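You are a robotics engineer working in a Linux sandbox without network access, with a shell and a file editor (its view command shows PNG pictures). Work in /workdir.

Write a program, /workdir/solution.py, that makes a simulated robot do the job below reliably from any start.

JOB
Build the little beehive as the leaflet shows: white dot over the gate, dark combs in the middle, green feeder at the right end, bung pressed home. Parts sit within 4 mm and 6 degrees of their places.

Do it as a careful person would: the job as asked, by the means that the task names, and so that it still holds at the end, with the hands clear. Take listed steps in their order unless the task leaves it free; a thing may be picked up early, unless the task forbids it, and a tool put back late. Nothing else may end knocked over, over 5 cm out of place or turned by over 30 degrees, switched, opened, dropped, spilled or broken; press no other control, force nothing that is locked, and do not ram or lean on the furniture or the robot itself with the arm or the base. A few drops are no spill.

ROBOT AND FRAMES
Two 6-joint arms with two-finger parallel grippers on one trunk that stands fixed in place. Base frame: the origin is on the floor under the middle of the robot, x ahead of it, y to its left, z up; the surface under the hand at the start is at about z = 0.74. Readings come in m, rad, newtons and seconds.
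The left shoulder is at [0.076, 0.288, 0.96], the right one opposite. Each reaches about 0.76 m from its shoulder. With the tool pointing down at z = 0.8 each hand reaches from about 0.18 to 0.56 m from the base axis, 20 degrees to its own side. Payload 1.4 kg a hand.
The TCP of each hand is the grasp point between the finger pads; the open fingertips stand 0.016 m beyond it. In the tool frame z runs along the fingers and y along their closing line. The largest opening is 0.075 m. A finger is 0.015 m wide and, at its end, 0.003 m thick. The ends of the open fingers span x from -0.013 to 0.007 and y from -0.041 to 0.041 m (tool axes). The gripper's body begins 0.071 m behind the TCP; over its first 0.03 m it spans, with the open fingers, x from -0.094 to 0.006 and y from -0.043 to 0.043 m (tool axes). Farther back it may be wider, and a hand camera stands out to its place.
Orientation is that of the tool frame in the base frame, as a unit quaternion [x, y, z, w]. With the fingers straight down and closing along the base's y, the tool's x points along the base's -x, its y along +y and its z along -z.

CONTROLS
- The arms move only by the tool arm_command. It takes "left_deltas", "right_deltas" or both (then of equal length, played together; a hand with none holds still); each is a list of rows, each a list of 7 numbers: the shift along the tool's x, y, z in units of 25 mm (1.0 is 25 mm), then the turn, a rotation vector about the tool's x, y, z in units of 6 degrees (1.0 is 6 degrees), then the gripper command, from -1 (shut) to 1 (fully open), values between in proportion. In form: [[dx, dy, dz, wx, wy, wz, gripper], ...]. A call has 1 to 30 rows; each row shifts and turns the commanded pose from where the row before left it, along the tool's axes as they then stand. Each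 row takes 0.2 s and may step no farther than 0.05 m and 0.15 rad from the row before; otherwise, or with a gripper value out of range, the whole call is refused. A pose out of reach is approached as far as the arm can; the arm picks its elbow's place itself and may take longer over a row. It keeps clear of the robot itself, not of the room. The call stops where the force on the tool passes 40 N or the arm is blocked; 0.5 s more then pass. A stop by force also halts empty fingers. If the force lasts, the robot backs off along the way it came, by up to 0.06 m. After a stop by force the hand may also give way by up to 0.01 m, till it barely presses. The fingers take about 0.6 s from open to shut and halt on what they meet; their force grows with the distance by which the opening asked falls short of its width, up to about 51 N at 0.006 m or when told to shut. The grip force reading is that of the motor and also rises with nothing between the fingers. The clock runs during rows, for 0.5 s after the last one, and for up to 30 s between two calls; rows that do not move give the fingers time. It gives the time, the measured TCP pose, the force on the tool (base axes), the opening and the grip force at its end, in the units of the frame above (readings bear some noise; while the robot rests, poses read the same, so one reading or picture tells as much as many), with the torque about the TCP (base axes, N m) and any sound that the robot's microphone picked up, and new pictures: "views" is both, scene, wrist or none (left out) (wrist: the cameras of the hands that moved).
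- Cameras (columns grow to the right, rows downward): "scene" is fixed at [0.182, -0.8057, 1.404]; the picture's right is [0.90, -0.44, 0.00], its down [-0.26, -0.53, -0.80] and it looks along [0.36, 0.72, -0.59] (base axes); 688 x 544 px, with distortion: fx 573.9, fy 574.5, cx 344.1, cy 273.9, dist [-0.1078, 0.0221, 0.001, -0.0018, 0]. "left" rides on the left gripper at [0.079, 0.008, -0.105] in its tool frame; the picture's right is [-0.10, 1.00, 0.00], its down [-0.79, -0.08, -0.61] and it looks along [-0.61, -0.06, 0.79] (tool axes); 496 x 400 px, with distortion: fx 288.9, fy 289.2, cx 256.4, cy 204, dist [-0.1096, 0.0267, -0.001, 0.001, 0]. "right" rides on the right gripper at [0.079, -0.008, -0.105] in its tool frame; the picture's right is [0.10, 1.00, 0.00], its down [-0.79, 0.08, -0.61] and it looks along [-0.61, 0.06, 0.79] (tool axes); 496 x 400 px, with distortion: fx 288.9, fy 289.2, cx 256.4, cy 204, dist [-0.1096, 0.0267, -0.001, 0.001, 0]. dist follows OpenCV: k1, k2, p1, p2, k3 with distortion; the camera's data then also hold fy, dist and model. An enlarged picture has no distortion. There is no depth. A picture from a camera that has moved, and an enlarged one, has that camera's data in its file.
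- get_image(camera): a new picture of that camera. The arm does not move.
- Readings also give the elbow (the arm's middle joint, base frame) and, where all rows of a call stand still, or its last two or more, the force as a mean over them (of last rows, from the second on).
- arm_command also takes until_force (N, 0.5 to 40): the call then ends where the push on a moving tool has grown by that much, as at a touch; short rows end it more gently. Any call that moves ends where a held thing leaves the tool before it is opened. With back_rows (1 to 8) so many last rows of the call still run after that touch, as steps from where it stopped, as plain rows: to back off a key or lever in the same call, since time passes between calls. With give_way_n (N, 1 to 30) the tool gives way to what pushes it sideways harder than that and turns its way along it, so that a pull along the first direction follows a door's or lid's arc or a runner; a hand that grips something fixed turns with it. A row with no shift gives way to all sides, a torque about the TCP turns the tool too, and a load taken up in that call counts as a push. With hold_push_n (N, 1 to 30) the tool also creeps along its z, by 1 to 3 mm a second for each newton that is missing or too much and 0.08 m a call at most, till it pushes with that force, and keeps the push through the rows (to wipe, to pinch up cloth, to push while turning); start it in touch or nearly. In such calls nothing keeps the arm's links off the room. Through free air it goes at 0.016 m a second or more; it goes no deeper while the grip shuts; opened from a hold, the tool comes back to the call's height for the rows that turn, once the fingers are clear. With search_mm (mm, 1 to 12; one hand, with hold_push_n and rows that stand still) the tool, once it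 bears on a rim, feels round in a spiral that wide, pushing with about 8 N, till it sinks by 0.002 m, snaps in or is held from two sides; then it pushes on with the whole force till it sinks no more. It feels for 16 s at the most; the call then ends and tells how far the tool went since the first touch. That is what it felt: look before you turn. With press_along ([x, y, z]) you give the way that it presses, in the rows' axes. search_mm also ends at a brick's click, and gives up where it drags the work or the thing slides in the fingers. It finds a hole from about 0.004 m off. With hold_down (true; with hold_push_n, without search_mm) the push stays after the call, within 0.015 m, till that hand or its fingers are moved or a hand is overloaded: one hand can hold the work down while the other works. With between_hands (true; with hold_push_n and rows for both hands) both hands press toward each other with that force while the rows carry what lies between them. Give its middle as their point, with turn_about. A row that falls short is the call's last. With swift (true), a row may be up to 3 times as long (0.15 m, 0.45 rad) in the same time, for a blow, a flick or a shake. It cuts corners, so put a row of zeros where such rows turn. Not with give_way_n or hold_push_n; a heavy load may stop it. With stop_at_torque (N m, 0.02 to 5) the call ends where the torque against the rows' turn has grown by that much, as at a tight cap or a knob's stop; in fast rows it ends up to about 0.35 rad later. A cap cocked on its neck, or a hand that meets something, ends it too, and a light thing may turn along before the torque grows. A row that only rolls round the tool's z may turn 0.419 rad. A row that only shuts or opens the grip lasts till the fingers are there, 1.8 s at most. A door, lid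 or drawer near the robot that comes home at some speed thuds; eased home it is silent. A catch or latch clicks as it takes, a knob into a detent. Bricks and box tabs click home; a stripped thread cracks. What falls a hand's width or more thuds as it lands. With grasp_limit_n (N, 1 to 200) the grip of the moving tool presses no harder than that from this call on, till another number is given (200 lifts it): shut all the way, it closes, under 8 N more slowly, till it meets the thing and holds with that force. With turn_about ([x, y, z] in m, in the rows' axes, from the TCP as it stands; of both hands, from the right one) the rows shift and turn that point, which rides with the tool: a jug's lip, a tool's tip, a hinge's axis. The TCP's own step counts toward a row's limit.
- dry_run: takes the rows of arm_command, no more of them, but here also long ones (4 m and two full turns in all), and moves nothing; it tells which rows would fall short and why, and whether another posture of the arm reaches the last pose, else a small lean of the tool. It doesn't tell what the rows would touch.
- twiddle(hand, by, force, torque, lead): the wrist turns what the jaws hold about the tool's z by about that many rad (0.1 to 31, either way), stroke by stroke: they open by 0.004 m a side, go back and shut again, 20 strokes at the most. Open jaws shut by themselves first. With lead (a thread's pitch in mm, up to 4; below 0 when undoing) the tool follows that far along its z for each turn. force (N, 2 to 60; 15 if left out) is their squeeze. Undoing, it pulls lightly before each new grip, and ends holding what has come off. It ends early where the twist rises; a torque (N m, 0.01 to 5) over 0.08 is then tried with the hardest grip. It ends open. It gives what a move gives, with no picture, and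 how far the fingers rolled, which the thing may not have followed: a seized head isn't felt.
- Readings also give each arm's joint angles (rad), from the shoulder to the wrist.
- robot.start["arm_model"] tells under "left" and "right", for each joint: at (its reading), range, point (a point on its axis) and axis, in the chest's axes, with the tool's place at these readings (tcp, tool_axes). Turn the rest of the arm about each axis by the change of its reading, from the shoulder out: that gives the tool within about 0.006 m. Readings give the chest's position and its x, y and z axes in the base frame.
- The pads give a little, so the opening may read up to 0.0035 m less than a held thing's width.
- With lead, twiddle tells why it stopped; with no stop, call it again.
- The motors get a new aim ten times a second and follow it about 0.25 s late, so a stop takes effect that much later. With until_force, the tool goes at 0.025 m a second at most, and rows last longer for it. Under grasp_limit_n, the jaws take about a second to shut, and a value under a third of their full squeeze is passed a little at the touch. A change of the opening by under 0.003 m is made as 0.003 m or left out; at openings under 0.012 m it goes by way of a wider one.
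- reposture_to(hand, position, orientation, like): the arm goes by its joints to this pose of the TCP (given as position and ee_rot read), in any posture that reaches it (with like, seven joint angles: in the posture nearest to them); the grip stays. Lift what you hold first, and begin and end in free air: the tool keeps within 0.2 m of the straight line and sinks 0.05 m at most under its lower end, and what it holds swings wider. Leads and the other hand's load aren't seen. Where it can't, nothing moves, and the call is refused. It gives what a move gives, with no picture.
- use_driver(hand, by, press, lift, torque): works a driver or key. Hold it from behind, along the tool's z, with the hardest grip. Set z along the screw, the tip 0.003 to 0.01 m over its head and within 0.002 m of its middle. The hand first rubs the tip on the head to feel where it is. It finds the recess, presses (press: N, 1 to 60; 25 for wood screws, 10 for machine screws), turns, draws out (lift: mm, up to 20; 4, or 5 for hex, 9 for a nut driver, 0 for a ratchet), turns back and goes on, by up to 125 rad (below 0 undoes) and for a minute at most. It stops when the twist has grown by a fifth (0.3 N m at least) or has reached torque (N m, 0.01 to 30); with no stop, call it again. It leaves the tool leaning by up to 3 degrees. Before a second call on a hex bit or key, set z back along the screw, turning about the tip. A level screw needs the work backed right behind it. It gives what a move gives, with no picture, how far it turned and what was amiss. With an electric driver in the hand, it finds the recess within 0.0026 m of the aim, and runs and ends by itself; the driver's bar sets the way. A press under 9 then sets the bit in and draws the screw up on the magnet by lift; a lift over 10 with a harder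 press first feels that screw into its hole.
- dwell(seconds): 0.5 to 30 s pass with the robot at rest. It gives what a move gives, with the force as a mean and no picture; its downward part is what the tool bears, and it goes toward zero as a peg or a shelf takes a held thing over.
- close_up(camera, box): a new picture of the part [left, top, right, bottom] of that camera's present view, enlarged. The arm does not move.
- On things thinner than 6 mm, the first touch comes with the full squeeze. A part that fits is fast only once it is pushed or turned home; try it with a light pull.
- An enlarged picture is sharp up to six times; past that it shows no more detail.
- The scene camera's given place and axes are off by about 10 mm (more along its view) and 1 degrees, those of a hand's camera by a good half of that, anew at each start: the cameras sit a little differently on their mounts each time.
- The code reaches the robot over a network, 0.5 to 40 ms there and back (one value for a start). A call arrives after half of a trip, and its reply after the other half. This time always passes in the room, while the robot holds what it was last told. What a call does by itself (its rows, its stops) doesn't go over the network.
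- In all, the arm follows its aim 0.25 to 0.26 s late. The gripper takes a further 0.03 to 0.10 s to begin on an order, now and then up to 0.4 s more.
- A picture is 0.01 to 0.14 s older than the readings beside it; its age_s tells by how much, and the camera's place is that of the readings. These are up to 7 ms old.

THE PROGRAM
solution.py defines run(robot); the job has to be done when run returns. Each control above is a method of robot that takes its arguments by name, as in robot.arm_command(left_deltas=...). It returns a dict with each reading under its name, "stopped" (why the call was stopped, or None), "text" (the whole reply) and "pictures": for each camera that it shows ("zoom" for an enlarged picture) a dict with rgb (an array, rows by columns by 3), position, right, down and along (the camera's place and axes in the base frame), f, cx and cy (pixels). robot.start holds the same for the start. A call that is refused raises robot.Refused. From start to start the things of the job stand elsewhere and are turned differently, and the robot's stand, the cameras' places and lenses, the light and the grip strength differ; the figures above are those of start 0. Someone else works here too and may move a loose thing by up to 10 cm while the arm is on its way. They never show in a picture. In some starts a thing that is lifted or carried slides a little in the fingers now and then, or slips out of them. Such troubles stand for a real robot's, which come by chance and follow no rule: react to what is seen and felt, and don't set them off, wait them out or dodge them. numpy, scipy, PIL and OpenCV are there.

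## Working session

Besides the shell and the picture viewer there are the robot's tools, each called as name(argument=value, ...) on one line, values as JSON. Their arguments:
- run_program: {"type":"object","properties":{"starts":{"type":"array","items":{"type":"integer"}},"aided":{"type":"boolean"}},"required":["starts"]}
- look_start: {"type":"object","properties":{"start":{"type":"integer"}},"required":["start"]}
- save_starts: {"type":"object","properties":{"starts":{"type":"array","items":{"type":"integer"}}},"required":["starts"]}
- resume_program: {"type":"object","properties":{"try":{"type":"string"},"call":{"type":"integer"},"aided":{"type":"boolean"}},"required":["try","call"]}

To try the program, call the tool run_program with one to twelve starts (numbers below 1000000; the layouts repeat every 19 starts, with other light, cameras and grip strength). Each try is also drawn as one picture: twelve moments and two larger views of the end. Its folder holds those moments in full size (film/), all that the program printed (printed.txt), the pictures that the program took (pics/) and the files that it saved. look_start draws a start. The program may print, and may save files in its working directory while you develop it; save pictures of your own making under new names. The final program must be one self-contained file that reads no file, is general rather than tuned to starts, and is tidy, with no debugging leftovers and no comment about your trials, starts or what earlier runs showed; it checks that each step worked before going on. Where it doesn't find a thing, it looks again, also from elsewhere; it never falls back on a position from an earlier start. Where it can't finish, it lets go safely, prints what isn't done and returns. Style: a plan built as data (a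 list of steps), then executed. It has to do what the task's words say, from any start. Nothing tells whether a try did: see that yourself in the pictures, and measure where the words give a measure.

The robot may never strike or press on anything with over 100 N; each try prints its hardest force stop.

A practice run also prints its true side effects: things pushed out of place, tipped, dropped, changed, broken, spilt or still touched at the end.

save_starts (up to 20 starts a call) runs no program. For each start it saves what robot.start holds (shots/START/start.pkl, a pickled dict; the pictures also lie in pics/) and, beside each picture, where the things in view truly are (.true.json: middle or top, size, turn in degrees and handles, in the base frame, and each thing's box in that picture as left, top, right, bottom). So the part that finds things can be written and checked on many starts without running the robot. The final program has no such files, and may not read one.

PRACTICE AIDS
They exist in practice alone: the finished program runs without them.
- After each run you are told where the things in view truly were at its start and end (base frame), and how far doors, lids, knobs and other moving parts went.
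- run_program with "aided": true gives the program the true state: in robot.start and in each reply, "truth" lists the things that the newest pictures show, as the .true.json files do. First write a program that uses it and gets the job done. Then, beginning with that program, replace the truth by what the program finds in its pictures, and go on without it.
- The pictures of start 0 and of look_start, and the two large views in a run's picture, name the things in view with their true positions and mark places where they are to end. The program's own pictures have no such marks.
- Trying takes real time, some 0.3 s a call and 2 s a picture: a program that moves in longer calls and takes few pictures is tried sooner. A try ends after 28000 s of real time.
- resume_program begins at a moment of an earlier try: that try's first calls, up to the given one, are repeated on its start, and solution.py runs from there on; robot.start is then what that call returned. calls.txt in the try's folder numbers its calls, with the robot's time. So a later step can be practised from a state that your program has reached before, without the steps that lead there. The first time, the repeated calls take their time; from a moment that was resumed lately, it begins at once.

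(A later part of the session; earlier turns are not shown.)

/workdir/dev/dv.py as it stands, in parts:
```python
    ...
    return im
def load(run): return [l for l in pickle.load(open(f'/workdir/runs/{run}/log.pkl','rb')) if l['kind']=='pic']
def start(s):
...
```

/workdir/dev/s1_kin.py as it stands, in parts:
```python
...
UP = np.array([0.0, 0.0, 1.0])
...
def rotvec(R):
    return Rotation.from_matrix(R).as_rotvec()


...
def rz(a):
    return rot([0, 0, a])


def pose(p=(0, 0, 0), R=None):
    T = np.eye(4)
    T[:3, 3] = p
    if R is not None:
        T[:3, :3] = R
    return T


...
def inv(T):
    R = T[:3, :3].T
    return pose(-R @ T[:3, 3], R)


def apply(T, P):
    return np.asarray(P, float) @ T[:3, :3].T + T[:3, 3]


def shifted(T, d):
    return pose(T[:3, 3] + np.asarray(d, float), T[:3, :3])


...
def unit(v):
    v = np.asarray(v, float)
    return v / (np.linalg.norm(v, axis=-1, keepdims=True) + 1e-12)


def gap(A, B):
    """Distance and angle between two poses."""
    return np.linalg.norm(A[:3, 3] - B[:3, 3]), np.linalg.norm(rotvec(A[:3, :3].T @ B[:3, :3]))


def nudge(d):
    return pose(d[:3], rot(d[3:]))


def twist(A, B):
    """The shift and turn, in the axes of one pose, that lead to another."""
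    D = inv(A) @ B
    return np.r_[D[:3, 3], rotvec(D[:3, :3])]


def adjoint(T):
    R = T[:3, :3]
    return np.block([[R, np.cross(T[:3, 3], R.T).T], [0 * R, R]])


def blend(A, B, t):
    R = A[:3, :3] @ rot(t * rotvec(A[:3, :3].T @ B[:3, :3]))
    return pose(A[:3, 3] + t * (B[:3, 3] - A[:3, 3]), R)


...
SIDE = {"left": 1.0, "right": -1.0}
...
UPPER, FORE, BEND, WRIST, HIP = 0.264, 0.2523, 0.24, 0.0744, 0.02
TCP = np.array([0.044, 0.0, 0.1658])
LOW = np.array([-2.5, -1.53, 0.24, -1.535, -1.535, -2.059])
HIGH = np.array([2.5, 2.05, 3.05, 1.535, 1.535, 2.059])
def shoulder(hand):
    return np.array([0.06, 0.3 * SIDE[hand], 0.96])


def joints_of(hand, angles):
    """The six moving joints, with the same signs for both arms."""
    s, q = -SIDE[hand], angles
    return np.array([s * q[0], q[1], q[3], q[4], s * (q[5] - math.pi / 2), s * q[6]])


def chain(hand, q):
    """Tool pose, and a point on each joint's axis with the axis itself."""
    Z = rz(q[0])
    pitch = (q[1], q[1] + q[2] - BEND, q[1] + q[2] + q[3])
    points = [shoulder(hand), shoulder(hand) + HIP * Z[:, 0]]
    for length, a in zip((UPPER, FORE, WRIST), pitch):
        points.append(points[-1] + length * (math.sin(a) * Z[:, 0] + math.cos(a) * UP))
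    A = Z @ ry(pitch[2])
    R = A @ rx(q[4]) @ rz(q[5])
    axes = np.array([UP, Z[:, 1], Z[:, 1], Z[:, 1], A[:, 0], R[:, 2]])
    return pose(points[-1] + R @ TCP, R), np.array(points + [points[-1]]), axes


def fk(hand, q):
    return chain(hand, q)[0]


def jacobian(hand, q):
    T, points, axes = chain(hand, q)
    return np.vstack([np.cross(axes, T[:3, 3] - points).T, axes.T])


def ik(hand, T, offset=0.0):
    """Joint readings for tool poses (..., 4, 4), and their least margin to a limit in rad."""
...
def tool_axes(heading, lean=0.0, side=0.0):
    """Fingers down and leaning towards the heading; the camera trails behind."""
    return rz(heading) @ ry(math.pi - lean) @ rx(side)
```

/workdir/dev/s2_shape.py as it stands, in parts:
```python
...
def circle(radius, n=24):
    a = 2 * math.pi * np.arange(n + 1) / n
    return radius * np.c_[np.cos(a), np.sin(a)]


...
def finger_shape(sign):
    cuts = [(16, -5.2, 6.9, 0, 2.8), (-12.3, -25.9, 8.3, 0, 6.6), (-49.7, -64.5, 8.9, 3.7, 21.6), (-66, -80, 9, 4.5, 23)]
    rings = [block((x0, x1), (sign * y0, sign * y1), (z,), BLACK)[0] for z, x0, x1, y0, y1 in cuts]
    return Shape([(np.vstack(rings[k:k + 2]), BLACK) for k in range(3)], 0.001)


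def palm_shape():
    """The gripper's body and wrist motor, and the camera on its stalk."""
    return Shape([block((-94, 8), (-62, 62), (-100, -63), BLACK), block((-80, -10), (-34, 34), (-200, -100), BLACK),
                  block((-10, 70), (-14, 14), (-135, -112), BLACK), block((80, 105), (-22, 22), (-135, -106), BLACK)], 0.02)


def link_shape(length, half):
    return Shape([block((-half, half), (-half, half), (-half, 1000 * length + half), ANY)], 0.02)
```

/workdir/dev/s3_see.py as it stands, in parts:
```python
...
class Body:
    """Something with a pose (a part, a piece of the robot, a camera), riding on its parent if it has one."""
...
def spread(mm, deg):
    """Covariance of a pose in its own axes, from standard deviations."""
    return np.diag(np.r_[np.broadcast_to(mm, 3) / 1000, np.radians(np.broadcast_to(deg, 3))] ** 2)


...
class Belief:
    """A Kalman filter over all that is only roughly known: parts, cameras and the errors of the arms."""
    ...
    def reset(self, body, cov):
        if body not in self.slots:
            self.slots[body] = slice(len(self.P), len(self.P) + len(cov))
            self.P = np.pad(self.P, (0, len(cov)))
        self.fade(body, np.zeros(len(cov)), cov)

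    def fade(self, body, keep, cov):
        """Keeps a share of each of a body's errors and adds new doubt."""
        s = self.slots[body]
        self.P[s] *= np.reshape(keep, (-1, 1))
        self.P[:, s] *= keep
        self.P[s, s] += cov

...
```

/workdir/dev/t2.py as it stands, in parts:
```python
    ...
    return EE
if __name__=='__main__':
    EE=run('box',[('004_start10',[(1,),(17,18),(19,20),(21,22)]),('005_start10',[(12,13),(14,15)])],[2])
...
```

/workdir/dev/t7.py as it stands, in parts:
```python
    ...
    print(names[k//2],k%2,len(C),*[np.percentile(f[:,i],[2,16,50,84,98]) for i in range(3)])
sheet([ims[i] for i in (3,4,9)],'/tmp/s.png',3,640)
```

```bash
cd /workdir/dev; cat > s4_arm.py <<'E'
from s3_see import *  #dev
import itertools

# ---------------------------------------------------------------- arms

OPEN = 0.075
CHOICES = np.array(list(itertools.product((0.0, 1.0), repeat=6)))
LANDING = np.array([0.0010, 0.0025, 0.0025, 0.0022, 0.002, 0.002])


def read_pose(reading, side):
    return pose(reading[side + "_position"], Rotation.from_quat(reading[side + "_ee_rot"]).as_matrix())


def camera_pose(picture):
    axes = np.c_[picture["right"], picture["down"], picture["along"]]
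    return pose(picture["position"], Rotation.from_matrix(axes).as_matrix())


def miss_of(T, goal):
    """The shift and turn, in the room's axes, that would take a pose to the goal."""
    return np.r_[goal[:3, 3] - T[:3, 3], rotvec(goal[:3, :3] @ T[:3, :3].T)]


class Arm(Body):
    """A hand at its true pose. It learns how far its readings are off, and how its joints trail their aim."""

    def __init__(self, side, robot, belief, on_reply):
        super().__init__(side, palm_shape())
        self.side, self.robot, self.belief, self.on_reply = side, robot, belief, on_reply
        self.error = np.zeros(18)  # joint offsets; shift and tilt of the shoulder; a passing error of the hand
        self.camera = Body(side + " camera", None, inv(read_pose(robot.start, side))
                           @ camera_pose(robot.start["pictures"][side]), self)
        self.fingers = [Body("finger", finger_shape(sign), None, self) for sign in (-1, 1)]
        self.limbs = [Body("limb", link_shape(length, half)) for length, half in LIMBS]
        self.q, self.held = joints_of(side, robot.start[side + "_joint angles"]), None
        usual = ik(side, pose(shoulder(side) + [0.35, 0, -0.1], tool_axes(0)))[0]
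        mix = np.eye(18)
        mix[6:9, :6] = -jacobian(side, usual)[:3]
        sigma = np.r_[0.008, 0.012, 0.012, 0.055, 0.035, 0.05, [0.004] * 3, [0.007] * 3, [0.001] * 3, [0.003] * 3]
        belief.reset(self, mix @ np.diag(sigma ** 2) @ mix.T)
        belief.reset(self.camera, spread(4.5, 0.45))
        self.read(robot.start)
        self.aim, self.opening = self.q.copy(), self.gap
        self.bias = np.array([0.0, 0.0, -0.007, 0.0, 0.0, 0.0])
        self.slack = np.array([0.005, 0.017, 0.017, 0.013, 0.010, 0.010])
        self.sense = np.zeros(6)

    def base(self):
        at = pose(shoulder(self.side))
        return at @ nudge(self.error[6:12]) @ inv(at)

    def pose_at(self, q):
        return self.base() @ fk(self.side, q + self.error[:6]) @ nudge(self.error[12:])

    def joints_for(self, T):
        return ik(self.side, inv(self.base()) @ T @ inv(nudge(self.error[12:])), self.error[:6])

    def joints_at(self, q):
        """Points on the joints from the shoulder to the wrist."""
        return apply(self.base(), chain(self.side, q + self.error[:6])[1][..., 1:5, :])

    def link(self):
        turn = np.kron(np.eye(2), self.local[:3, :3].T)
        return np.hstack([turn @ jacobian(self.side, self.q + self.error[:6]),
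                          adjoint(inv(self.local) @ pose(shoulder(self.side))), np.eye(6)])

    def correct(self, change, found):
        self.error = self.error + change
        if found is not None:
            self.error[12:] = 0
            self.error[12:] = twist(self.pose_at(self.q), found)
        self.local = self.pose_at(self.q)

    def read(self, reading):
        side, before = self.side, self.q
        q = joints_of(side, reading[side + "_joint angles"])
        weight = np.array([7.0, 7, 7, 1, 1, 1])
        J, miss = jacobian(side, q) * weight[:, None], miss_of(fk(side, q), read_pose(reading, side)) * weight
        self.q = q + np.linalg.solve(J.T @ J + np.eye(6), J.T @ miss)
        self.gap = reading[side + "_finger_gap"]
        self.force = np.array(reading.get(side + "_mean force", reading[side + "_wrist_force"]))
        moved = np.linalg.norm(self.q - before)
        if moved > 0.002:
            keep = math.exp(-moved / 0.6)
            self.error[12:] *= keep
            self.unsettle((1 - keep ** 2) * spread(1.0, 0.2) + spread(0.2, 0.04), keep)
        self.local = self.pose_at(self.q)
        for finger, sign in zip(self.fingers, (-1, 1)):
            finger.local = pose((0, sign * self.gap / 2, 0))
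        points, across = self.joints_at(self.q), rz(self.q[0])[:, 1]
        for limb, a, b in zip(self.limbs, points, points[1:]):
            limb.local = pose(a, np.c_[np.cross(across, unit(b - a)), across, unit(b - a)])

    def unsettle(self, cov, keep=1.0):
        """Adds to the doubt about where the hand is just now."""
        full = np.zeros((18, 18))
        full[12:, 12:] = cov
        self.belief.fade(self, np.r_[np.ones(12), np.full(6, keep)], full)

    def send(self, aims, **options):
        """Plays joint aims as rows; returns why the robot stopped, if it did."""
        rows, before = [], fk(self.side, self.aim)
        for aim in aims:
            after = fk(self.side, aim)
            length, angle = gap(before, after)
            parts = int(max(length / 0.048, angle / 0.145)) + 1
            stops = [blend(before, after, k / parts) for k in range(parts + 1)]
            for a, b in zip(stops, stops[1:]):
                d = twist(a, b)
                rows.append([*(d[:3] / 0.025), *(d[3:] / math.radians(6)), np.clip(2 * self.opening / OPEN - 1, -1, 1)])
            before = after
        self.aim = np.array(aims[-1])
        for first in range(0, len(rows), 30):
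            reply = self.robot.arm_command(**{self.side + "_deltas": np.array(rows[first:first + 30]).tolist()}, **options)
            self.on_reply(reply)
            if reply["stopped"]:
                self.aim, self.sense = self.q + self.bias, np.zeros(6)
                return reply["stopped"]
        return None

    def follow(self, path, learn=True, rest=1, **options):
        """Goes through joint readings, one a row, aiming ahead of each joint by its friction."""
        start, last, aims = self.q, self.q, []
        for q in path:
            self.sense = np.clip(self.sense + (q - last) / 0.002, -1, 1)
            aims.append(self.led(q))
            last = q
        stopped = self.send(aims + aims[-1:] * rest, **options)
        if learn and not stopped:
            self.learn((np.abs(self.sense) > 0.9) & (np.abs(path - start).max(0) > 0.004))
        return stopped

    def led(self, q):
        return np.clip(q + self.bias + self.sense * self.slack, LOW + 0.012, HIGH - 0.012)

    def learn(self, moved):
        surprise = np.clip(self.aim - self.led(self.q), -0.03, 0.03) * moved
        self.bias = self.bias + 0.45 * surprise
        self.slack = np.clip(self.slack + 0.35 * surprise * self.sense, 0.003, 0.04)

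    def settle(self, goal, within, offset=np.eye(4), tries=8):
        """Brings a pose that rides on the hand to the goal, moving no more joints than is worth it."""
        for _ in range(tries):
            T = self.T @ offset
            miss = miss_of(T, goal) / within
            if np.abs(miss).max() < 1:
                return True
            J = jacobian(self.side, self.q + self.error[:6])
            J[:3] += np.cross(J[3:].T, T[:3, 3] - self.T[:3, 3]).T
            A = (J / within[:, None]) * CHOICES[:, None]
            steps = np.linalg.solve(A.transpose(0, 2, 1) @ A + 100 * np.eye(6), (miss @ A)[..., None])
            cost = ((miss - (A @ steps)[..., 0]) ** 2).sum(1) + ((A * LANDING) ** 2).sum((1, 2)) + 0.02 * CHOICES.sum(1)
            best = 1 + cost[1:].argmin()
            start, step, moving = self.q, np.clip(steps[best, :, 0], -0.1, 0.1), CHOICES[best] > 0
            self.sense = np.where(moving, np.sign(step), self.sense)
            aim = np.where(moving, self.led(start + step), self.aim)
            if self.send([(aim + self.aim) / 2, aim, aim]):
                return False
            self.learn(moving)
        return np.abs(miss_of(self.T @ offset, goal) / within).max() < 1

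    def grip(self, opening, force=200):
        self.opening = opening
        return self.send([self.aim] * 2, grasp_limit_n=force)
E
python3 - <<'E'
k=open('/workdir/dev/s1_kin.py').read()
a=k.index('def chain(hand, q):'); b=k.index('def fk(hand, q):')
k=k[:a]+'''def chain(hand, q):
    """For joint angles (..., 6): the tool pose, and a point on each joint's axis with the axis itself."""
    q = np.asarray(q, float)
    c, s = np.cos(q)[..., None], np.sin(q)[..., None]
    out = c[..., 0, :] * [1, 0, 0] + s[..., 0, :] * [0, 1, 0]
    across = np.cross(UP, out)
    points = [shoulder(hand) + 0 * out, shoulder(hand) + HIP * out]
    for length, a in ((UPPER, q[..., 1:2]), (FORE, q[..., 1:2] + q[..., 2:3] - BEND), (WRIST, q[..., 1:4].sum(-1)[..., None])):
        along = np.sin(a) * out + np.cos(a) * UP
        points.append(points[-1] + length * along)
    hinge = np.cross(across, along)
    y, z = c[..., 4, :] * across + s[..., 4, :] * along, c[..., 4, :] * along - s[..., 4, :] * across
    T = np.zeros(q.shape[:-1] + (4, 4))
    T[..., :3, :3] = np.stack([c[..., 5, :] * hinge + s[..., 5, :] * y, c[..., 5, :] * y - s[..., 5, :] * hinge, z], -1)
    T[..., :3, 3], T[..., 3, 3] = points[-1] + T[..., :3, :3] @ TCP, 1.0
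    return T, np.stack(points + points[-1:], -2), np.stack([UP + 0 * out, across, across, across, hinge, z], -2)


'''+k[b:]
k=k.replace('''TCP = np.array([0.044''','''LIMBS = ((UPPER, 45), (FORE, 45), (WRIST, 38))
TCP = np.array([0.044''')
import sys; sys.path.insert(0,'/workdir/dev')
import s1_kin as old, numpy as np
open('/workdir/dev/s1_kin.py','w').write(k)
ns={}; exec(k,ns)
q=np.random.randn(5,6)*.5
print(max(np.abs(old.chain('left',q[i])[j]-ns['chain']('left',q)[j][i]).max() for i in range(5) for j in range(3)))
E
cat > lab.py <<'E'
# development harness
from s4_arm import *
import pickle
np.set_printoptions(precision=2,suppress=True,linewidth=200)
MM=np.array([1e3,1e3,1e3,57.3,57.3,57.3])
class Rig:
    def __init__(s,robot):
        s.robot=robot; s.belief=Belief(); s.log=[]; s.f=open('log.txt','w')
        s.arms={h:Arm(h,robot,s.belief,s.on_reply) for h in SIDE}; s.r=robot.start
    def on_reply(s,r):
        s.r=r
        for a in s.arms.values(): a.read(r)
        s.log.append(dict(kind='move',r={k:v for k,v in r.items() if k not in('pictures','text')},aim={h:a.aim.copy() for h,a in s.arms.items()},q={h:a.q.copy() for h,a in s.arms.items()}))
    def say(s,*a): print(*a,file=s.f,flush=True)
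    def goj(s,h,q,step=.03):
        a=s.arms[h]; t=np.linspace(0,1,60); Ts=fk(h,a.q+t[:,None]*(q-a.q))
        L=max(np.linalg.norm(np.diff(Ts[:,:3,3],axis=0),axis=1).sum()/step,np.abs(q-a.q).max()/(step*3.5))
        n=int(L*1.3)+2; u=(np.arange(n)+1)/n; u=.5*u+.5*(u*u*(3-2*u))
        return a.follow(a.q+u[:,None]*(q-a.q))
    def go(s,h,T,step=.03):
        q,m=s.arms[h].joints_for(T)
        if m<0: s.say('unreachable',m,q); return 'unreachable'
        return s.goj(h,q,step)
    def line(s,h,T,step=.01,**k):
        a=s.arms[h]; d,an=gap(a.T,T); n=int(max(d/step,an/step/3))+1
        return a.follow(a.joints_for(np.array([blend(a.T,T,(i+1)/n) for i in range(n)]))[0],**k)
    def shot(s,cam,box=None,tag=''):
        r=s.robot.get_image(camera=cam) if box is None else s.robot.close_up(camera=cam,box=[int(b) for b in box])
        p=list(r['pictures'].values())[0]
        s.log.append(dict(kind='pic',cam=cam,pic=p,tag=tag,r={k:v for k,v in s.r.items() if k not in('pictures','text')},truth=r.get('truth')))
        return p
    def save(s): pickle.dump(s.log,open('log.pkl','wb'))
E
cat > ../solution.py <<'E'
import sys; sys.path.insert(0,'/workdir/dev')
from lab import *
def run(robot):
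    R=Rig(robot); rng=np.random.default_rng(1); h='left'; a=R.arms[h]
    within=np.array([.5,.5,1.2,.5,.5,.4])/MM
    for i in range(14):
        lean=rng.uniform(25,60); r=0.36+lean*.0045+rng.uniform(-.06,0); az=rng.uniform(-.45,.2)
        T=pose(shoulder(h)+[r*math.cos(az),r*math.sin(az),0.0],tool_axes(az+rng.uniform(-.5,.5),math.radians(lean)))
        R.go(h,T); R.say('--- go',miss_of(a.T,T)*MM,'bias',a.bias*1e3,'slack',a.slack*1e3)
        for dz in (0,-.01,-.005,-.005):
            T=shifted(T,[0,0,dz])
            if dz: R.line(h,T); R.say(' down',miss_of(a.T,T)*MM)
            for k in range(7):
                q0,a0=a.q,a.aim
                if np.abs(miss_of(a.T,T)/within).max()<1: break
                a.settle(T,within,tries=1); R.say('     ',miss_of(a.T,T)*MM,'daim',(a.aim-a0)*1e3,'dq',(a.q-q0)*1e3)
    R.save()
E
```

```text
1.1102230246251565e-16
```

run_program(starts=[4,12])

```text
start 4: the program ran to its end; ended at 343 s after 289 calls; force stops 0; side effects: none; picture: runs/007_start4/film.png
truly, at the start (base frame, m): hive floor middle [0.67, 0.003, 0.758], turned 98.0 degrees; entrance gate middle [0.472, 0.191, 0.765], turned -118.0 degrees; hive box middle [0.7, 0.332, 0.795], turned 70.0 degrees; foundation frame middle [0.462, -0.134, 0.797], turned -93.0 degrees; foundation frame middle [0.455, -0.257, 0.797], turned -93.0 degrees; comb frame middle [0.46, -0.175, 0.797], turned -93.0 degrees; comb frame middle [0.451, -0.339, 0.797], turned -93.0 degrees; foundation frame middle [0.453, -0.298, 0.797], turned -93.0 degrees; frame feeder middle [0.458, -0.216, 0.797], turned -93.0 degrees; crown board middle [0.471, 0.385, 0.752], turned -80.0 degrees; hive roof middle [0.702, -0.339, 0.785], turned 90.0 degrees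; cork bung middle [0.437, -0.005, 0.755], turned 174.0 degrees; gate block middle [0.472, 0.191, 0.748], turned -118.0 degrees; frame rack middle [0.457, -0.236, 0.789], turned -93.0 degrees
truly, at the end (base frame, m): hive floor middle [0.67, 0.003, 0.758], turned 98.0 degrees; entrance gate middle [0.472, 0.191, 0.765], turned -118.0 degrees; hive box middle [0.7, 0.332, 0.795], turned 70.0 degrees; foundation frame middle [0.462, -0.134, 0.797], turned -93.0 degrees; foundation frame middle [0.455, -0.257, 0.797], turned -93.0 degrees; comb frame middle [0.46, -0.175, 0.797], turned -93.0 degrees; comb frame middle [0.451, -0.339, 0.797], turned -93.0 degrees; foundation frame middle [0.453, -0.298, 0.797], turned -93.0 degrees; frame feeder middle [0.458, -0.216, 0.797], turned -93.0 degrees; crown board middle [0.471, 0.385, 0.752], turned -80.0 degrees; hive roof middle [0.702, -0.339, 0.785], turned 90.0 degrees; cork bung middle [0.437, -0.005, 0.755], turned 174.0 degrees; gate block middle [0.472, 0.191, 0.748], turned -118.0 degrees; frame rack middle [0.457, -0.236, 0.789], turned -93.0 degrees; leaflet middle [0.934, 0.049, 0.873], turned -87.0 degrees

start 12: the program ran to its end; ended at 367 s after 317 calls; force stops 0; side effects: none; picture: runs/007_start12/film.png
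truly, at the start (base frame, m): hive floor middle [0.657, 0.002, 0.758], turned 87.0 degrees; entrance gate middle [0.478, -0.002, 0.765], turned -72.0 degrees; hive box middle [0.688, 0.391, 0.795], turned -110.0 degrees; foundation frame middle [0.484, -0.221, 0.797], turned -92.0 degrees; foundation frame middle [0.48, -0.344, 0.797], turned -92.0 degrees; comb frame middle [0.482, -0.262, 0.797], turned -92.0 degrees; comb frame middle [0.477, -0.426, 0.797], turned -92.0 degrees; foundation frame middle [0.478, -0.385, 0.797], turned -92.0 degrees; frame feeder middle [0.481, -0.303, 0.797], turned -92.0 degrees; crown board middle [0.473, 0.335, 0.752], turned -84.0 degrees; hive roof middle [0.737, -0.389, 0.785], turned -57.0 degrees; cork bung middle [0.424, -0.147, 0.755], turned 13.0 degrees; gate block middle [0.478, -0.002, 0.748], turned -72.0 degrees; frame rack middle [0.48, -0.324, 0.789], turned -92.0 degrees
truly, at the end (base frame, m): hive floor middle [0.657, 0.002, 0.758], turned 87.0 degrees; entrance gate middle [0.478, -0.002, 0.765], turned -72.0 degrees; hive box middle [0.688, 0.391, 0.795], turned -110.0 degrees; foundation frame middle [0.484, -0.221, 0.797], turned -92.0 degrees; foundation frame middle [0.48, -0.344, 0.797], turned -92.0 degrees; comb frame middle [0.482, -0.262, 0.797], turned -92.0 degrees; comb frame middle [0.477, -0.426, 0.797], turned -92.0 degrees; foundation frame middle [0.478, -0.385, 0.797], turned -92.0 degrees; frame feeder middle [0.481, -0.303, 0.797], turned -92.0 degrees; crown board middle [0.473, 0.335, 0.752], turned -84.0 degrees; hive roof middle [0.737, -0.389, 0.785], turned -57.0 degrees; cork bung middle [0.424, -0.147, 0.755], turned 13.0 degrees; gate block middle [0.478, -0.002, 0.748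], turned -72.0 degrees; frame rack middle [0.48, -0.324, 0.789], turned -92.0 degrees
```

```bash
cd /workdir; head -90 runs/007_start4/log.txt | sed 's/  */ /g' | cut -c1-170
```

```text
--- go [-0.11 0.09 -5.2 0.26 0.22 -0.11] bias [-0.21 1.75 -1.43 -5.37 -0.49 1.34] slack [ 4.84 18.36 12.67 17.18 10.38 11.04]
 [-3.25 1.34 -4.4 0.38 0.81 0.08] daim [0. 8.75 0. 0. 0. 0. ] dq [ 0.07 4.62 1.22 -17.72 0.27 4.54]
 [-1.93 0.24 -0.31 0.08 0.11 0. ] daim [ 0. 3.14 0. 36.02 0. -20.76] dq [ 0.84 5.7 0.51 7.38 -0.12 -0.71]
 [ 0.92 -0.22 2.52 -0.19 -0.77 -0.08] daim [ 0. 0. 0. 6.49 23.96 0. ] dq [-1.16 3.39 -2.24 16.08 -0.01 -3.56]
 [-1.26 0.41 0.48 0.13 -0.11 -0.01] daim [ 0. -39.43 0. -39.1 0. 22.6 ] dq [ 0.97 -2.7 2.32 -13.14 1.64 1.65]
 [-0.79 -0.05 0.57 0.02 -0.2 -0.04] daim [ 0. 0. 0. 33.63 0. 0. ] dq [ 0.02 -0.58 0.45 2.29 -1.25 0.32]
 [-0.83 -0.1 0.43 0.04 -0.22 -0.1 ] daim [0. 0. 0. 1.93 0. 0. ] dq [ 0.19 0.54 -1.72 1.75 0.02 -1.01]
 [-0.97 -0.11 0.25 0.07 -0.19 -0.04] daim [0. 0. 0. 2.45 0. 0. ] dq [ 0.34 -0.48 0.5 -1.14 0.98 0.98]
 down [-0.56 -0.39 -1.12 -0.19 -0.14 0.17]
 [ 2.99 -0.19 2.57 -0.19 -0.87 -0.09] daim [ 0. 0. 0. 46.9 0. -27.08] dq [-2.48 -1.28 10.08 5.84 -0.31 -9.21]
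 [-1.25 -0.47 1.89 -0.14 0.18 -0.05] daim [ 0. 0. 0. -54.14 -12.42 27.22] dq [ 2.15 0.37 6.01 -25.73 -3.57 6.97]
 [ 0.93 0. 2.81 -0.32 -0.31 0.18] daim [ 0. -5.17 0. 35.72 29.76 0. ] dq [-1.96 -0.3 -0.11 9.18 1.89 1.14]
 [-0.29 -0.57 2.08 -0.26 0.04 -0.07] daim [ 0. -3.31 0. -32.8 -29.85 -22.5 ] dq [ 0.97 -0.81 1.36 -5.98 -3.48 -1.76]
 [-0.16 0.33 1.91 0.11 -0.06 0.02] daim [ 0. -3.25 0. 0. 29.51 0. ] dq [ 0.51 -0.09 -1.24 1.07 6.49 -2.73]
 [-0.27 0.92 1.31 0.33 -0.03 0.37] daim [ 0. -2.64 0. 0. 0. 23.17] dq [ 0.91 -1.86 1.3 -2.68 7. 3.63]
 [-1.22 0.82 -1.34 0.26 0.53 0.49] daim [ 0. 0. 0. 0. -22.09 0. ] dq [-0.28 -5.42 3.39 -8.03 -2.81 4.87]
 down [ 1.95 -0.41 4.45 -0.22 -0.56 -0.07]
 [ 0.18 -1.05 2.28 -0.26 0.01 -0.18] daim [ 0. -56.3 0. -8.8 0. 24.79] dq [ 1. -2.37 0.14 -7.28 -4.23 2.28]
 [ 0.76 0.3 1.15 -0.06 0.01 0.21] daim [ 0. -3.82 0. 0. 26.57 0. ] dq [-1.07 -3.14 1.02 -0.36 6.05 2.76]
 [-1.08 0.63 -2.28 -0.02 0.8 0.12] daim [ 0. 0. 0. -3.26 -28.56 0. ] dq [-0.84 -4.19 0.16 -9.27 -5.39 1.48]
 [ 0.63 -0.65 0.03 -0.37 0.2 0.11] daim [ 0. 53.53 0. 29.98 0. 0. ] dq [ 0.53 2.17 0.23 9.35 -0.8 0.9 ]
 [ 0.03 -0. 0.49 -0.14 0.4 -0.08] daim [ 0. 0. 0. -25.06 0. -23.17] dq [-0.49 0.35 2.87 -6.55 -0.63 -4.48]
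 down [ 1.08 -0.76 -0.3 0.08 -0.04 -0.03]
 [ 1.1 -0.49 2.81 0.05 -0.33 0.01] daim [ 0. 0. 0. -5.75 0. 0. ] dq [ 0.03 5.76 0.51 -1.38 1.61 -0.39]
 [ 0.03 0.77 1.93 0.36 -0.17 0.2 ] daim [ 0. 0. -26.02 0. 0. 0. ] dq [ 0.25 1.42 -4.19 -2.15 5.24 0.39]
 [-1.02 0.59 -4.18 0.58 0.65 0.01] daim [ 0. -56.03 0. 0. -20.52 0. ] dq [ -0.03 -10.59 0.18 -3.83 -4.06 -1.04]
 [-0.03 -0.2 -0.89 -0.02 0.16 0.11] daim [ 0. 59.1 0. 21.62 0. 23.74] dq [-0.97 5.91 -1.08 5.81 -4.08 4.58]
--- go [-1.61 -0.78 -4.45 -0.27 0.46 -0.45] bias [ 0.31 -1.05 0.9 -0.41 3.25 2.75] slack [ 5.24 26.51 15.67 9.01 14.61 12.51]
 [ 1.55 0.22 4.4 0.17 -0.77 0.3 ] daim [ 0. 59.93 0. 8.4 3.66 4.08] dq [ 2.36 9.03 13.05 0.6 13.46 9.24]
 [ 1.23 0.44 0.64 0.27 -0.22 0.23] daim [ 0. -59.33 0. -31.15 0. -23.78] dq [ 0.25 -8.1 0.64 -2.03 1.6 -2.43]
 [ 0.43 -0.92 -2.85 0.05 0.35 0.09] daim [ 0. 0. 0. -4.66 -22.72 0. ] dq [ 1.63 -6.23 -0.7 -3.39 -2.66 0.99]
 [-1.13 0.69 -0.9 -0.04 0.47 0.13] daim [-8.38 51.5 0. 0. 0. 0. ] dq [-4.57 4.32 2.46 -9.09 -3.42 -2.34]
 [-1.03 -0.22 1.05 -0.35 0.19 -0.14] daim [ 0. 0. 0. 24.41 -7.93 0. ] dq [-0.73 4.17 -0.21 0.34 -7.9 -0.94]
 [-0.27 -0.47 -0.64 -0.38 0.25 -0.17] daim [ 0. -52.27 0. 3.91 0. 0. ] dq [ 0.48 -4.5 0.22 3.1 -0.47 0.21]
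 down [ 1.24 -0.42 6.73 -0.08 -0.66 -0.15]
 [0.78 0.07 1.37 0.19 0.12 0.03] daim [ 0. -57.9 0. -5.57 2.62 0. ] dq [ 1.49 -11.73 1.14 -2.47 7.69 0.24]
 [0.68 0.75 0.44 0.25 0.23 0.15] daim [ 0. 0. 0. -3.24 0. 0. ] dq [-0.83 -1.69 -0.52 0.46 1.75 0.33]
 [-0.76 -0.16 -1.01 -0.09 0.68 -0.11] daim [ 0. 0. 0. -2.13 -22.1 0. ] dq [-0.83 -1.85 0.41 -7.21 -7.37 -1.37]
 [ 0.05 -0.5 -0.57 -0.15 0.57 -0.16] daim [ 0. 0. 0. 31.81 0. 0. ] dq [ 0.43 -1.31 2.83 0.36 -1.2 0.29]
 [ 1.39 0.72 -0.3 0.2 0.31 0.02] daim [ 0. 0. 0. 0. 19.53 0. ] dq [ 0.01 -1.37 0.99 5.48 6.35 -0.8 ]
 [-0.28 0.63 -0.07 -0.02 0.58 -0.04] daim [ 0. 44.14 0. -32.68 -18.74 0. ] dq [-1.58 2.51 -0.57 -7.09 -4.21 -0.16]
 [-0.44 -0.09 2.21 -0.21 0.31 -0.21] daim [ 0. 0. 0. 0. -3.58 0. ] dq [-0.18 5.55 -0.88 -0.24 -4.84 -0.29]
 down [-0.23 -1. -0.98 -0.03 0.11 -0.16]
 [-0.51 -0.73 -0.6 -0.02 0.13 -0.14] daim [0. 0. 0. 0. 5.25 0. ] dq [-0.58 0.84 0.47 -1.74 -0.02 -0.28]
 [ 1.4 -0.1 0.65 0.33 -0.37 -0. ] daim [ 0. 0. 0. 32.21 2.72 0. ] dq [ 1.24 0.67 0.22 8.53 6.22 -0.09]
 [ 0.97 0.01 1.52 0.31 -0.38 0.06] daim [ 0. 0. 0. -31.58 0. 0. ] dq [-0.34 2.26 0.14 -2.2 0.14 0.83]
 [ 1.06 -0.37 2.91 0.35 -0.55 -0.02] daim [ 0. 0. 0. -4.07 0. 0. ] dq [ 0.89 2.93 0.09 -0.1 0.14 -0.58]
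 [-0.5 0.26 1.57 0.53 -0.03 0.16] daim [ 0. -46.92 0. -3.26 2.86 0. ] dq [ 0.1 -1.92 1.19 -8.04 5.05 0.12]
 [ 0.38 0.06 -1.68 0.41 0.18 0.1 ] daim [ 0. -3.26 0. 31.73 -17.06 0. ] dq [-0.04 -8.23 0.48 3.91 -1.83 0.17]
 [ 1.11 -0.05 -0.31 0.45 -0.14 0.04] daim [ 0. 50.02 0. 0. 0. 0. ] dq [ 0.3 2.4 -0.33 3.49 -0.41 -0.66]
 down [-0.91 0.81 -0.57 0.22 0. 0.27]
 [ 0.67 -0.23 1.21 -0.19 -0.39 0.02] daim [ 0. 0. 0. 36.45 -4.37 0. ] dq [-0.72 0.07 4.27 1.79 -9.32 0.22]
 [-0.65 0.4 1.53 -0.08 -0.15 -0.03] daim [ 0. 0. 0. -37.13 0. -22.3 ] dq [-1.05 1.86 0.35 -6.37 0.75 -2.88]
 [ 0.66 -0.06 0.07 -0.27 -0.01 0.15] daim [ 0. -47.38 0. 33.83 0. 25.67] dq [ 0.71 -7.81 6.49 -1.06 -0.15 4.97]
 [-0.49 0.03 -0.74 -0.11 0.31 -0.17] daim [ 0. 0. 0. -37.81 0. -24.79] dq [-0.06 -0.54 -0.02 -5.19 -0.66 -6.55]
--- go [ 1.28 -0.89 0.18 0.05 0.06 0.03] bias [ 0.3 -0.53 -4.57 6.81 -0.4 0.15] slack [ 5.26 19.78 11.42 14.75 9.57 10.29]
 [-0.12 0.26 -0.72 0.4 0.43 0.26] daim [ 0. 0. 0. -6.14 24.52 0. ] dq [ 0.21 0.22 -0.5 -6.04 7.48 -1.41]
 down [ 0.05 0.58 -1.06 -0.02 -0.17 -0.23]
 [-1.57 0.23 -1.28 -0.17 0.25 -0.06] daim [ 0. 0. 0. 0. 0. 22.57] dq [ 0.47 1.08 1.73 -10.31 0.69 4.13]
 [ 0.33 0.51 1.28 -0.29 -0.19 0.09] daim [ 0. 0. 0. 34.7 0. 0. ] dq [-0.82 -0.24 6.6 1.09 -0.36 2.86]
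 [ 1.67 0.04 1.47 -0.26 -0.45 0.01] daim [ 0. -40.65 0. 0. -3.01 0. ] dq [ 1.04 -1.82 0.83 5.55 -0.11 -0.54]
 [-1.77 -0.28 -0.74 -0.4 0.53 -0.02] daim [ 0. 0. 0. -44.16 0. 0. ] dq [ -0.3 0.09 0.38 -17.54 -1.97 0.82]
 [ 0.4 0.06 1.31 -0.17 -0.02 -0.08] daim [ 0. 0. 0. 40.47 0. -23.2 ] dq [ 0.53 -0.22 3.12 6.92 2.51 -2.97]
 [ 0.18 0.21 1.21 -0.25 0. -0.11] daim [ 0. 0. 0. -37.59 0. 0. ] dq [-0.98 0.4 -0.67 -0.23 -2.08 -0.07]
 [-0.16 0.04 0.86 -0.32 0.17 -0.02] daim [ 0. 0. 0. 0. 0. 23.66] dq [ 0.26 -0.95 1.59 -3.71 0.36 2.09]
 down [ 2.29 0.03 2.13 -0.19 -0.33 0.03]
 [ 0.17 -0.49 2.21 -0.08 0.13 -0.01] daim [ 0. 0. 0. -11.46 0. 0. ] dq [ 1.72 3. 0.46 -11.39 2.24 -0.7 ]
 [-0.35 0.1 1.08 0.02 0.35 0.15] daim [ 0. -43.51 0. 0. 4.39 0. ] dq [-0.16 -1.48 -0.53 -1.64 3.32 0.5 ]
 down [-0.31 0.52 -0.6 0.04 0.21 0.05]
 [-0.36 0.43 0.65 0.13 0.09 -0.17] daim [ 0. 0. 0. 0. -7.8 0. ] dq [-0.08 2.78 -0.04 -0.47 -1.81 -3.9 ]
--- go [ 2.61 -0.14 2.84 -0.06 -0.96 -0.11] bias [ 0.43 -2.41 -5.62 5.92 -0.51 1.8 ] slack [ 5.15 20.82 8.74 11.19 8.55 12.19]
 [-0.21 -0.08 -0.93 -0.18 0. 0.34] daim [ 0. -44.15 0. -31.07 0. 4.91] dq [ 0.3 -3.18 -3.67 -8.51 -0.19 10.22]
 down [-1.21 0.65 -4.51 0.06 0.35 0.08]
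 [ 1.87 0.71 1.65 0.03 -0.52 -0.13] daim [ 0. 38.41 0. 37.68 0. 0. ] dq [-1.14 2.5 14.37 -2.16 -0.16 -5.77]
 [-1.22 0.86 2.54 -0.05 0.13 0.01] daim [ 0. 0. 0. -45.09 -18.16 21.23] dq [ 0.2 3.67 2.39 -16.55 -1.85 4.51]
 [ 0.45 -0.85 1.59 -0.42 -0.09 -0.23] daim [ 0. -49.11 0. 34.73 -2.09 0. ] dq [ 0.34 -4.29 0.49 9.06 -6.51 0. ]
 [ 0.91 -0.35 1.53 -0.35 -0.18 -0.05] daim [ 0. 0. 0. -31.09 20.62 0. ] dq [-0.34 -0.23 -0.41 1.89 2.91 1.42]
 [-1.49 0.42 0.09 -0.16 0.52 -0.03] daim [ 0. 0. 0. -3.7 0. 0. ] dq [ -0.19 -1.12 1.43 -12.99 0.38 0. ]
 [-0.16 0.2 0.68 -0.22 0.17 -0.02] daim [ 0. 0. 0. 31.28 0. 0. ] dq [-0.13 0.06 -0.41 6.61 0.24 -0.25]
 down [ 2.62 -0.9 3.8 -0.21 -0.51 -0.11]
 [ 1.43 -0.13 2.69 -0.14 -0.23 -0.02] daim [ 0. 0. -25.73 0. 0. 0. ] dq [-0.77 0.71 -3.37 -2.38 0.5 0.58]
 [-0.25 0.08 0.3 -0.06 0.14 -0.03] daim [ 0. 0. -4.66 0. 0. 0. ] dq [ 0.29 0.19 -6.98 0.13 -0.23 0.32]
 down [ 0.07 -0.86 1.18 0.03 -0.17 -0.09]
 [ 0.19 0.09 1.8 0.24 -0.22 0.04] daim [ 0. -47.57 0. 0. 5.62 0. ] dq [-0.46 0.71 1.47 -2.33 4.1 -0.76]
 [ 0.07 -0.08 1.61 0.28 -0.22 0.05] daim [ 0. -2.98 0. 0. 0. 0. ] dq [ 0.72 0.01 -0.66 0.43 1.13 0.31]
 [-0.12 0.64 -0.79 0.31 0.09 0.15] daim [ 0. -2.49 0. 0. 0. 0. ] dq [-1.5 -4.07 -1.09 -0.05 -0.5 0.56]
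 [-0.24 -0.17 -0.85 0.13 0.12 0.03] daim [ 0. 0. 0. 0. -22.93 0. ] dq [ 0.37 -0.23 -0.03 0.47 -3.67 0.57]
--- go [-1.95 0.51 -4.4 0.3 0.61 -0.17] bias [ 0.13 -2.48 -5.14 9.5 1.45 0.96] slack [ 5.38 24.31 13.87 12.31 9.7 12.13]
 [ 0.97 0.6 1.63 -0.26 -0.69 0.18] daim [ 0. 55.84 0. 8.8 0. 1.64] dq [-2.78 12.74 -2.06 14.3 -0.93 4.32]
 [ 1.05 -0.2 1.21 -0.38 -0.52 0.15] daim [ 0. -48.07 0. -23.04 -24.94 0. ] dq [ 0.61 -3.38 3.73 -2.4 -2.46 1.48]
```

```bash
cd /workdir/dev; cat > t10.py <<'E'
from lab import *
import cv2
def plot(series,path,W=900,H=230):
    ims=[]
    for name,lines in series:
        im=np.full((H,W,3),255,np.uint8); allx=np.concatenate([l[0] for l in lines]); ally=np.concatenate([l[1] for l in lines])
        X=lambda x:((x-allx.min())/(np.ptp(allx)+1e-9)*(W-20)+10).astype(int); Y=lambda y:(H-10-(y-ally.min())/(np.ptp(ally)+1e-9)*(H-20)).astype(int)
        cv2.line(im,(0,int(Y(np.zeros(1))[0])),(W,int(Y(np.zeros(1))[0])),(200,200,200))
        for (x,y,kind),c in zip(lines,[(255,0,0),(0,0,255),(0,150,0)]):
            p=np.c_[X(x),Y(y)]
            if kind=='-': cv2.polylines(im,[p.astype(np.int32)],False,c)
            for u in p: cv2.circle(im,tuple(map(int,u)),2,c,-1)
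        cv2.putText(im,f'{name} x {allx.min():.1f}..{allx.max():.1f} y {ally.min():.2f}..{ally.max():.2f}',(4,12),0,.45,(0,0,0)); ims.append(im)
    n=len(ims)//2; cv2.imwrite(path,np.hstack([np.vstack(ims[:n]),np.vstack(ims[n:])]))
if __name__=='__main__':
  for run in ('007_start4','007_start12'):
    L=pickle.load(open(f'/workdir/runs/{run}/log.pkl','rb')); h='left'
    q=np.array([l['q'][h] for l in L]); aim=np.array([l['aim'][h] for l in L])
    tau=np.array([jacobian(h,l['q'][h]).T@np.r_[l['r'].get(h+'_mean force',l['r'][h+'_wrist_force']),l['r'][h+'_torque']] for l in L])
    lag=aim-q
    for j in range(6):
        p=np.polyfit(lag[:,j],tau[:,j],1); print(j,p,np.std(tau[:,j]-np.polyval(p,lag[:,j]))/abs(p[0])*1e3)
  plot([(f'j{j}',[(lag[:,j]*1e3,tau[:,j],'.')]) for j in range(6)],'/tmp/s.png')
E
python3 t10.py
```

```text
0 [-36.68   0.03] 8.600444164852975
1 [-7.47 -0.14] 79.429769517505
2 [-70.71  -0.19] 8.880612416878911
3 [ 5.25 -0.19] 149.187200605058
4 [-3.03 -0.01] 43.01219468107691
5 [-4.49  0.01] 15.349124891737043
0 [-32.22  -0.03] 9.107996744181845
1 [-6.96 -0.12] 84.7224210318679
2 [-66.1   -0.29] 9.447346129445204
3 [ 4.29 -0.09] 173.08696546330538
4 [-0.22  0.01] 547.7560169160357
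5 [-3.58 -0.  ] 18.597830082684403
```

View /tmp/s.png

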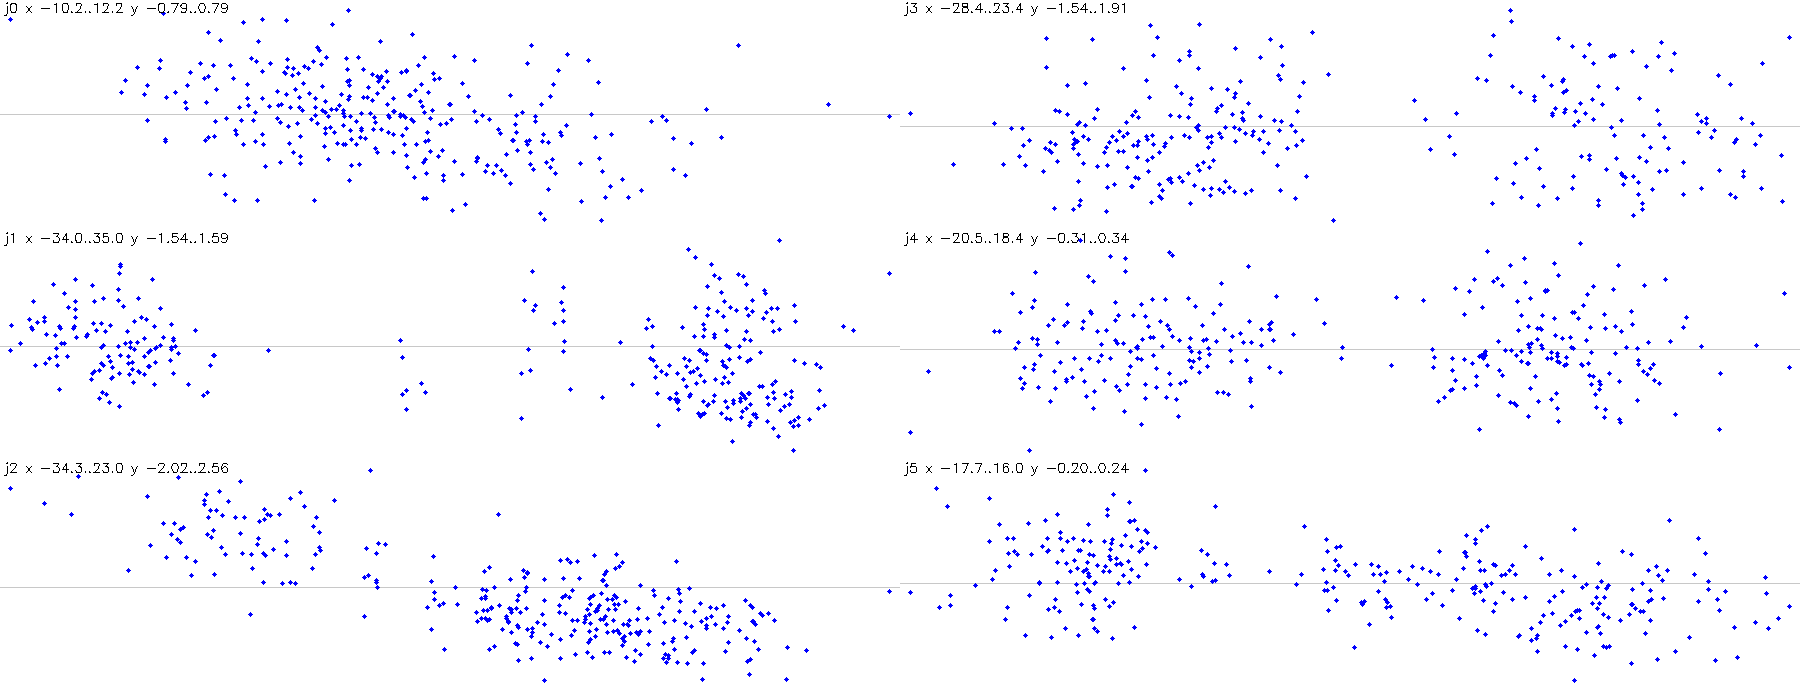

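```bash
cd /workdir/dev; cat > t11.py <<'E'
from t10 import *
for run in ('007_start4','007_start12'):
    L=pickle.load(open(f'/workdir/runs/{run}/log.pkl','rb')); h='left'
    q=np.array([l['q'][h] for l in L]); aim=np.array([l['aim'][h] for l in L]); lag=aim-q
    F=np.array([l['r'].get(h+'_mean force',l['r'][h+'_wrist_force']) for l in L]); M=np.array([l['r'][h+'_torque'] for l in L])
    J=np.array([jacobian(h,x) for x in q])
    for name,B in (('full',np.linalg.inv(J.transpose(0,2,1))[:,:3]),('pos',np.linalg.pinv(J[:,:3].transpose(0,2,1))),('pos3',np.linalg.pinv((J[:,:3]*[1,1,1,0,0,0]).transpose(0,2,1)))):
        A=np.concatenate([B*lag[:,None],B],2).reshape(-1,12); x=np.linalg.lstsq(A,F.ravel(),rcond=None)[0]
        print(name,x,np.std(F.ravel()-A@x),np.std(F))
    B=np.linalg.inv(J.transpose(0,2,1))[:,3:]; A=np.concatenate([B*lag[:,None],B],2).reshape(-1,12); x=np.linalg.lstsq(A,M.ravel(),rcond=None)[0]
    print('M',x,np.std(M.ravel()-A@x),np.std(M))
n=np.arange(0,29.)
k=slice(0,29)
plot([(f'j{j}',[(n,(aim[k,j]-q[0,j])*1e3,'-'),(n,(q[k,j]-q[0,j])*1e3,'-')]) for j in range(6)],'/tmp/s.png')
print([l['r']['time_s'] for l in L[:29]])
E
python3 t11.py; sed -n 2,4p ../runs/007_start12/calls.txt | cut -c1-400
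```

```text
full [-32.   -26.6  -22.92   3.19   1.48  -5.1   -0.72   0.02  -0.02   0.03   0.44   0.6 ] 0.9398120641339716 2.2466874329798143
pos [-39.74 -33.37 -90.22  -9.51   0.22 -10.32   0.21  -0.33  -0.02  -0.37   0.78   0.9 ] 1.2659088256430102 2.2466874329798143
pos3 [-35.61 -26.38 -35.8   -0.    -0.     0.     0.03  -0.23  -0.24   0.     0.     0.  ] 1.2502940346449725 2.2466874329798143
M [ 3.24  0.16  0.02 -1.48 -2.8  -3.44  0.03  0.04  0.07  0.05 -0.01  0.01] 0.02566434793458632 0.04503466374154008
full [-21.18 -24.13 -20.35  -0.8   -2.38  -2.92   0.7   -0.02  -0.17  -0.06  -0.55  -0.5 ] 1.0008244342276114 2.11410414718884
pos [-33.79 -29.86 -83.73  -6.03   8.25   5.54   0.07  -0.06  -0.39  -0.07   0.6    1.09] 1.2620382964247379 2.11410414718884
pos3 [-30.58 -23.7  -32.28   0.    -0.     0.    -0.03  -0.1   -0.26   0.     0.     0.  ] 1.260960447211158 2.11410414718884
M [ 3.65  0.04  0.26 -1.74 -2.68 -2.85  0.09  0.02  0.04  0.02 -0.03  0.  ] 0.026072499062209802 0.044408997187801856
[3.4, 4.5, 5.6, 6.7, 7.8, 8.7, 9.6, 10.5, 11.6, 14.8, 15.9, 17.0, 18.1, 19.2, 20.3, 21.4, 22.6, 23.7, 24.8, 25.9, 27.0, 27.9, 28.8, 29.9, 31.4, 32.4, 33.5, 34.6, 35.7]
2 4.5 s arm_command
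3 5.6 s arm_command
4 6.7 s arm_command
```

View /tmp/s.png

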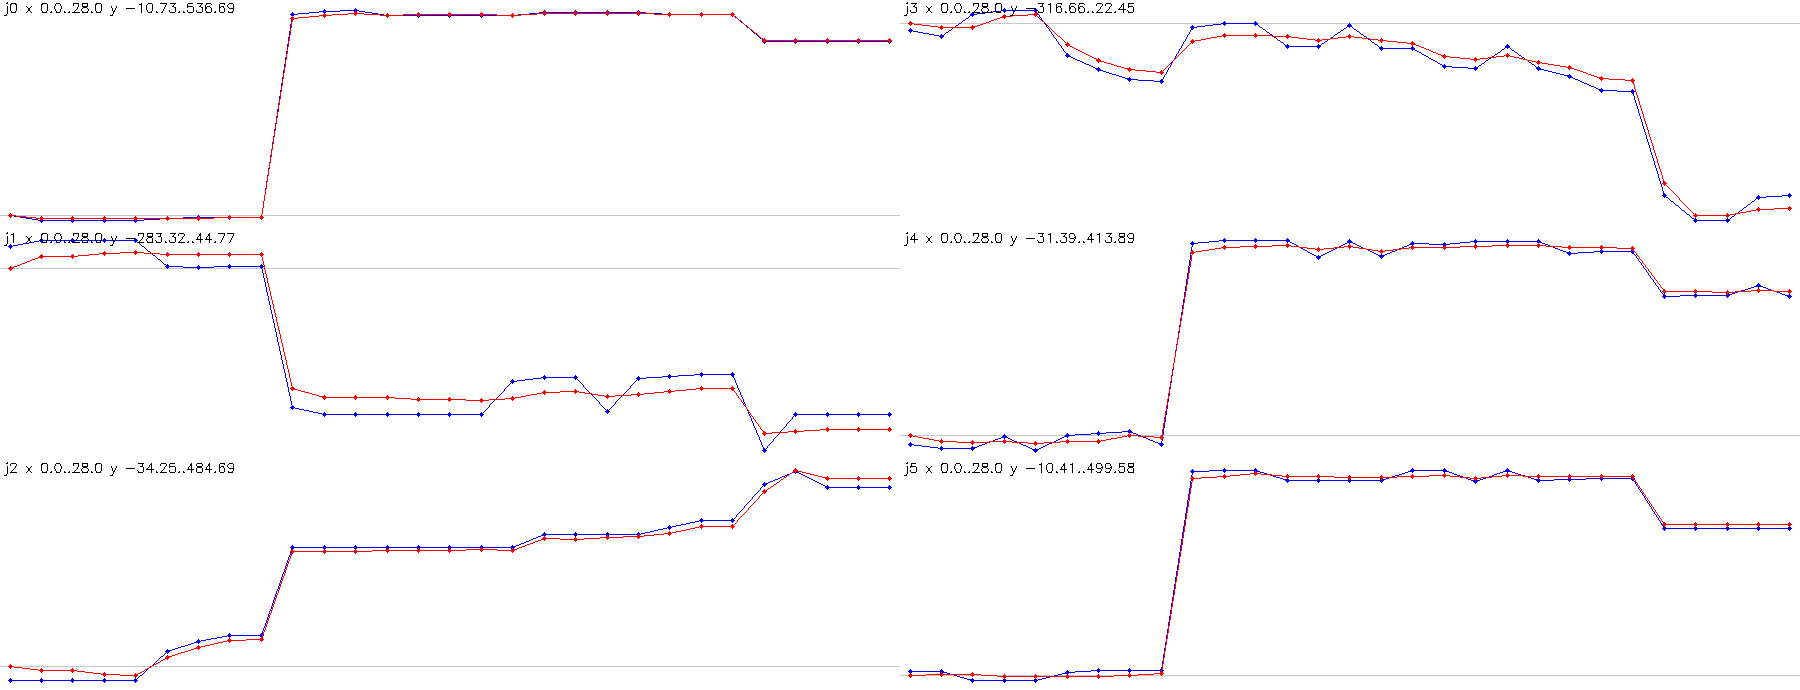

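```bash
cd /workdir; cat > solution.py <<'E'
import sys; sys.path.insert(0,'/workdir/dev')
from lab import *
def run(robot):
    R=Rig(robot); rng=np.random.default_rng(1); h='left'; a=R.arms[h]
    def show(t): R.say(t,'lag',(a.aim-a.q)*1e3,'q',(a.q-q0)*1e3,'F',a.force,R.r[h+'_torque'])
    for i in range(3):
        lean=rng.uniform(25,60); r=0.36+lean*.0045+rng.uniform(-.06,0); az=rng.uniform(-.45,.2)
        T=pose(shoulder(h)+[r*math.cos(az),r*math.sin(az),0.0],tool_axes(az+rng.uniform(-.5,.5),math.radians(lean)))
        q0=a.joints_for(T)[0]
        R.go(h,T); show('go')
        for k in range(4): a.send([a.aim]*2); show('zero')
    for j in (3,1,2,4):
        R.say('joint',j)
        for s in [1]*14+[-1]*18:
            a.send([a.aim+np.eye(6)[j]*.004*s]*2); show(s)
    R.save()
E
```

```text
(no output)
```

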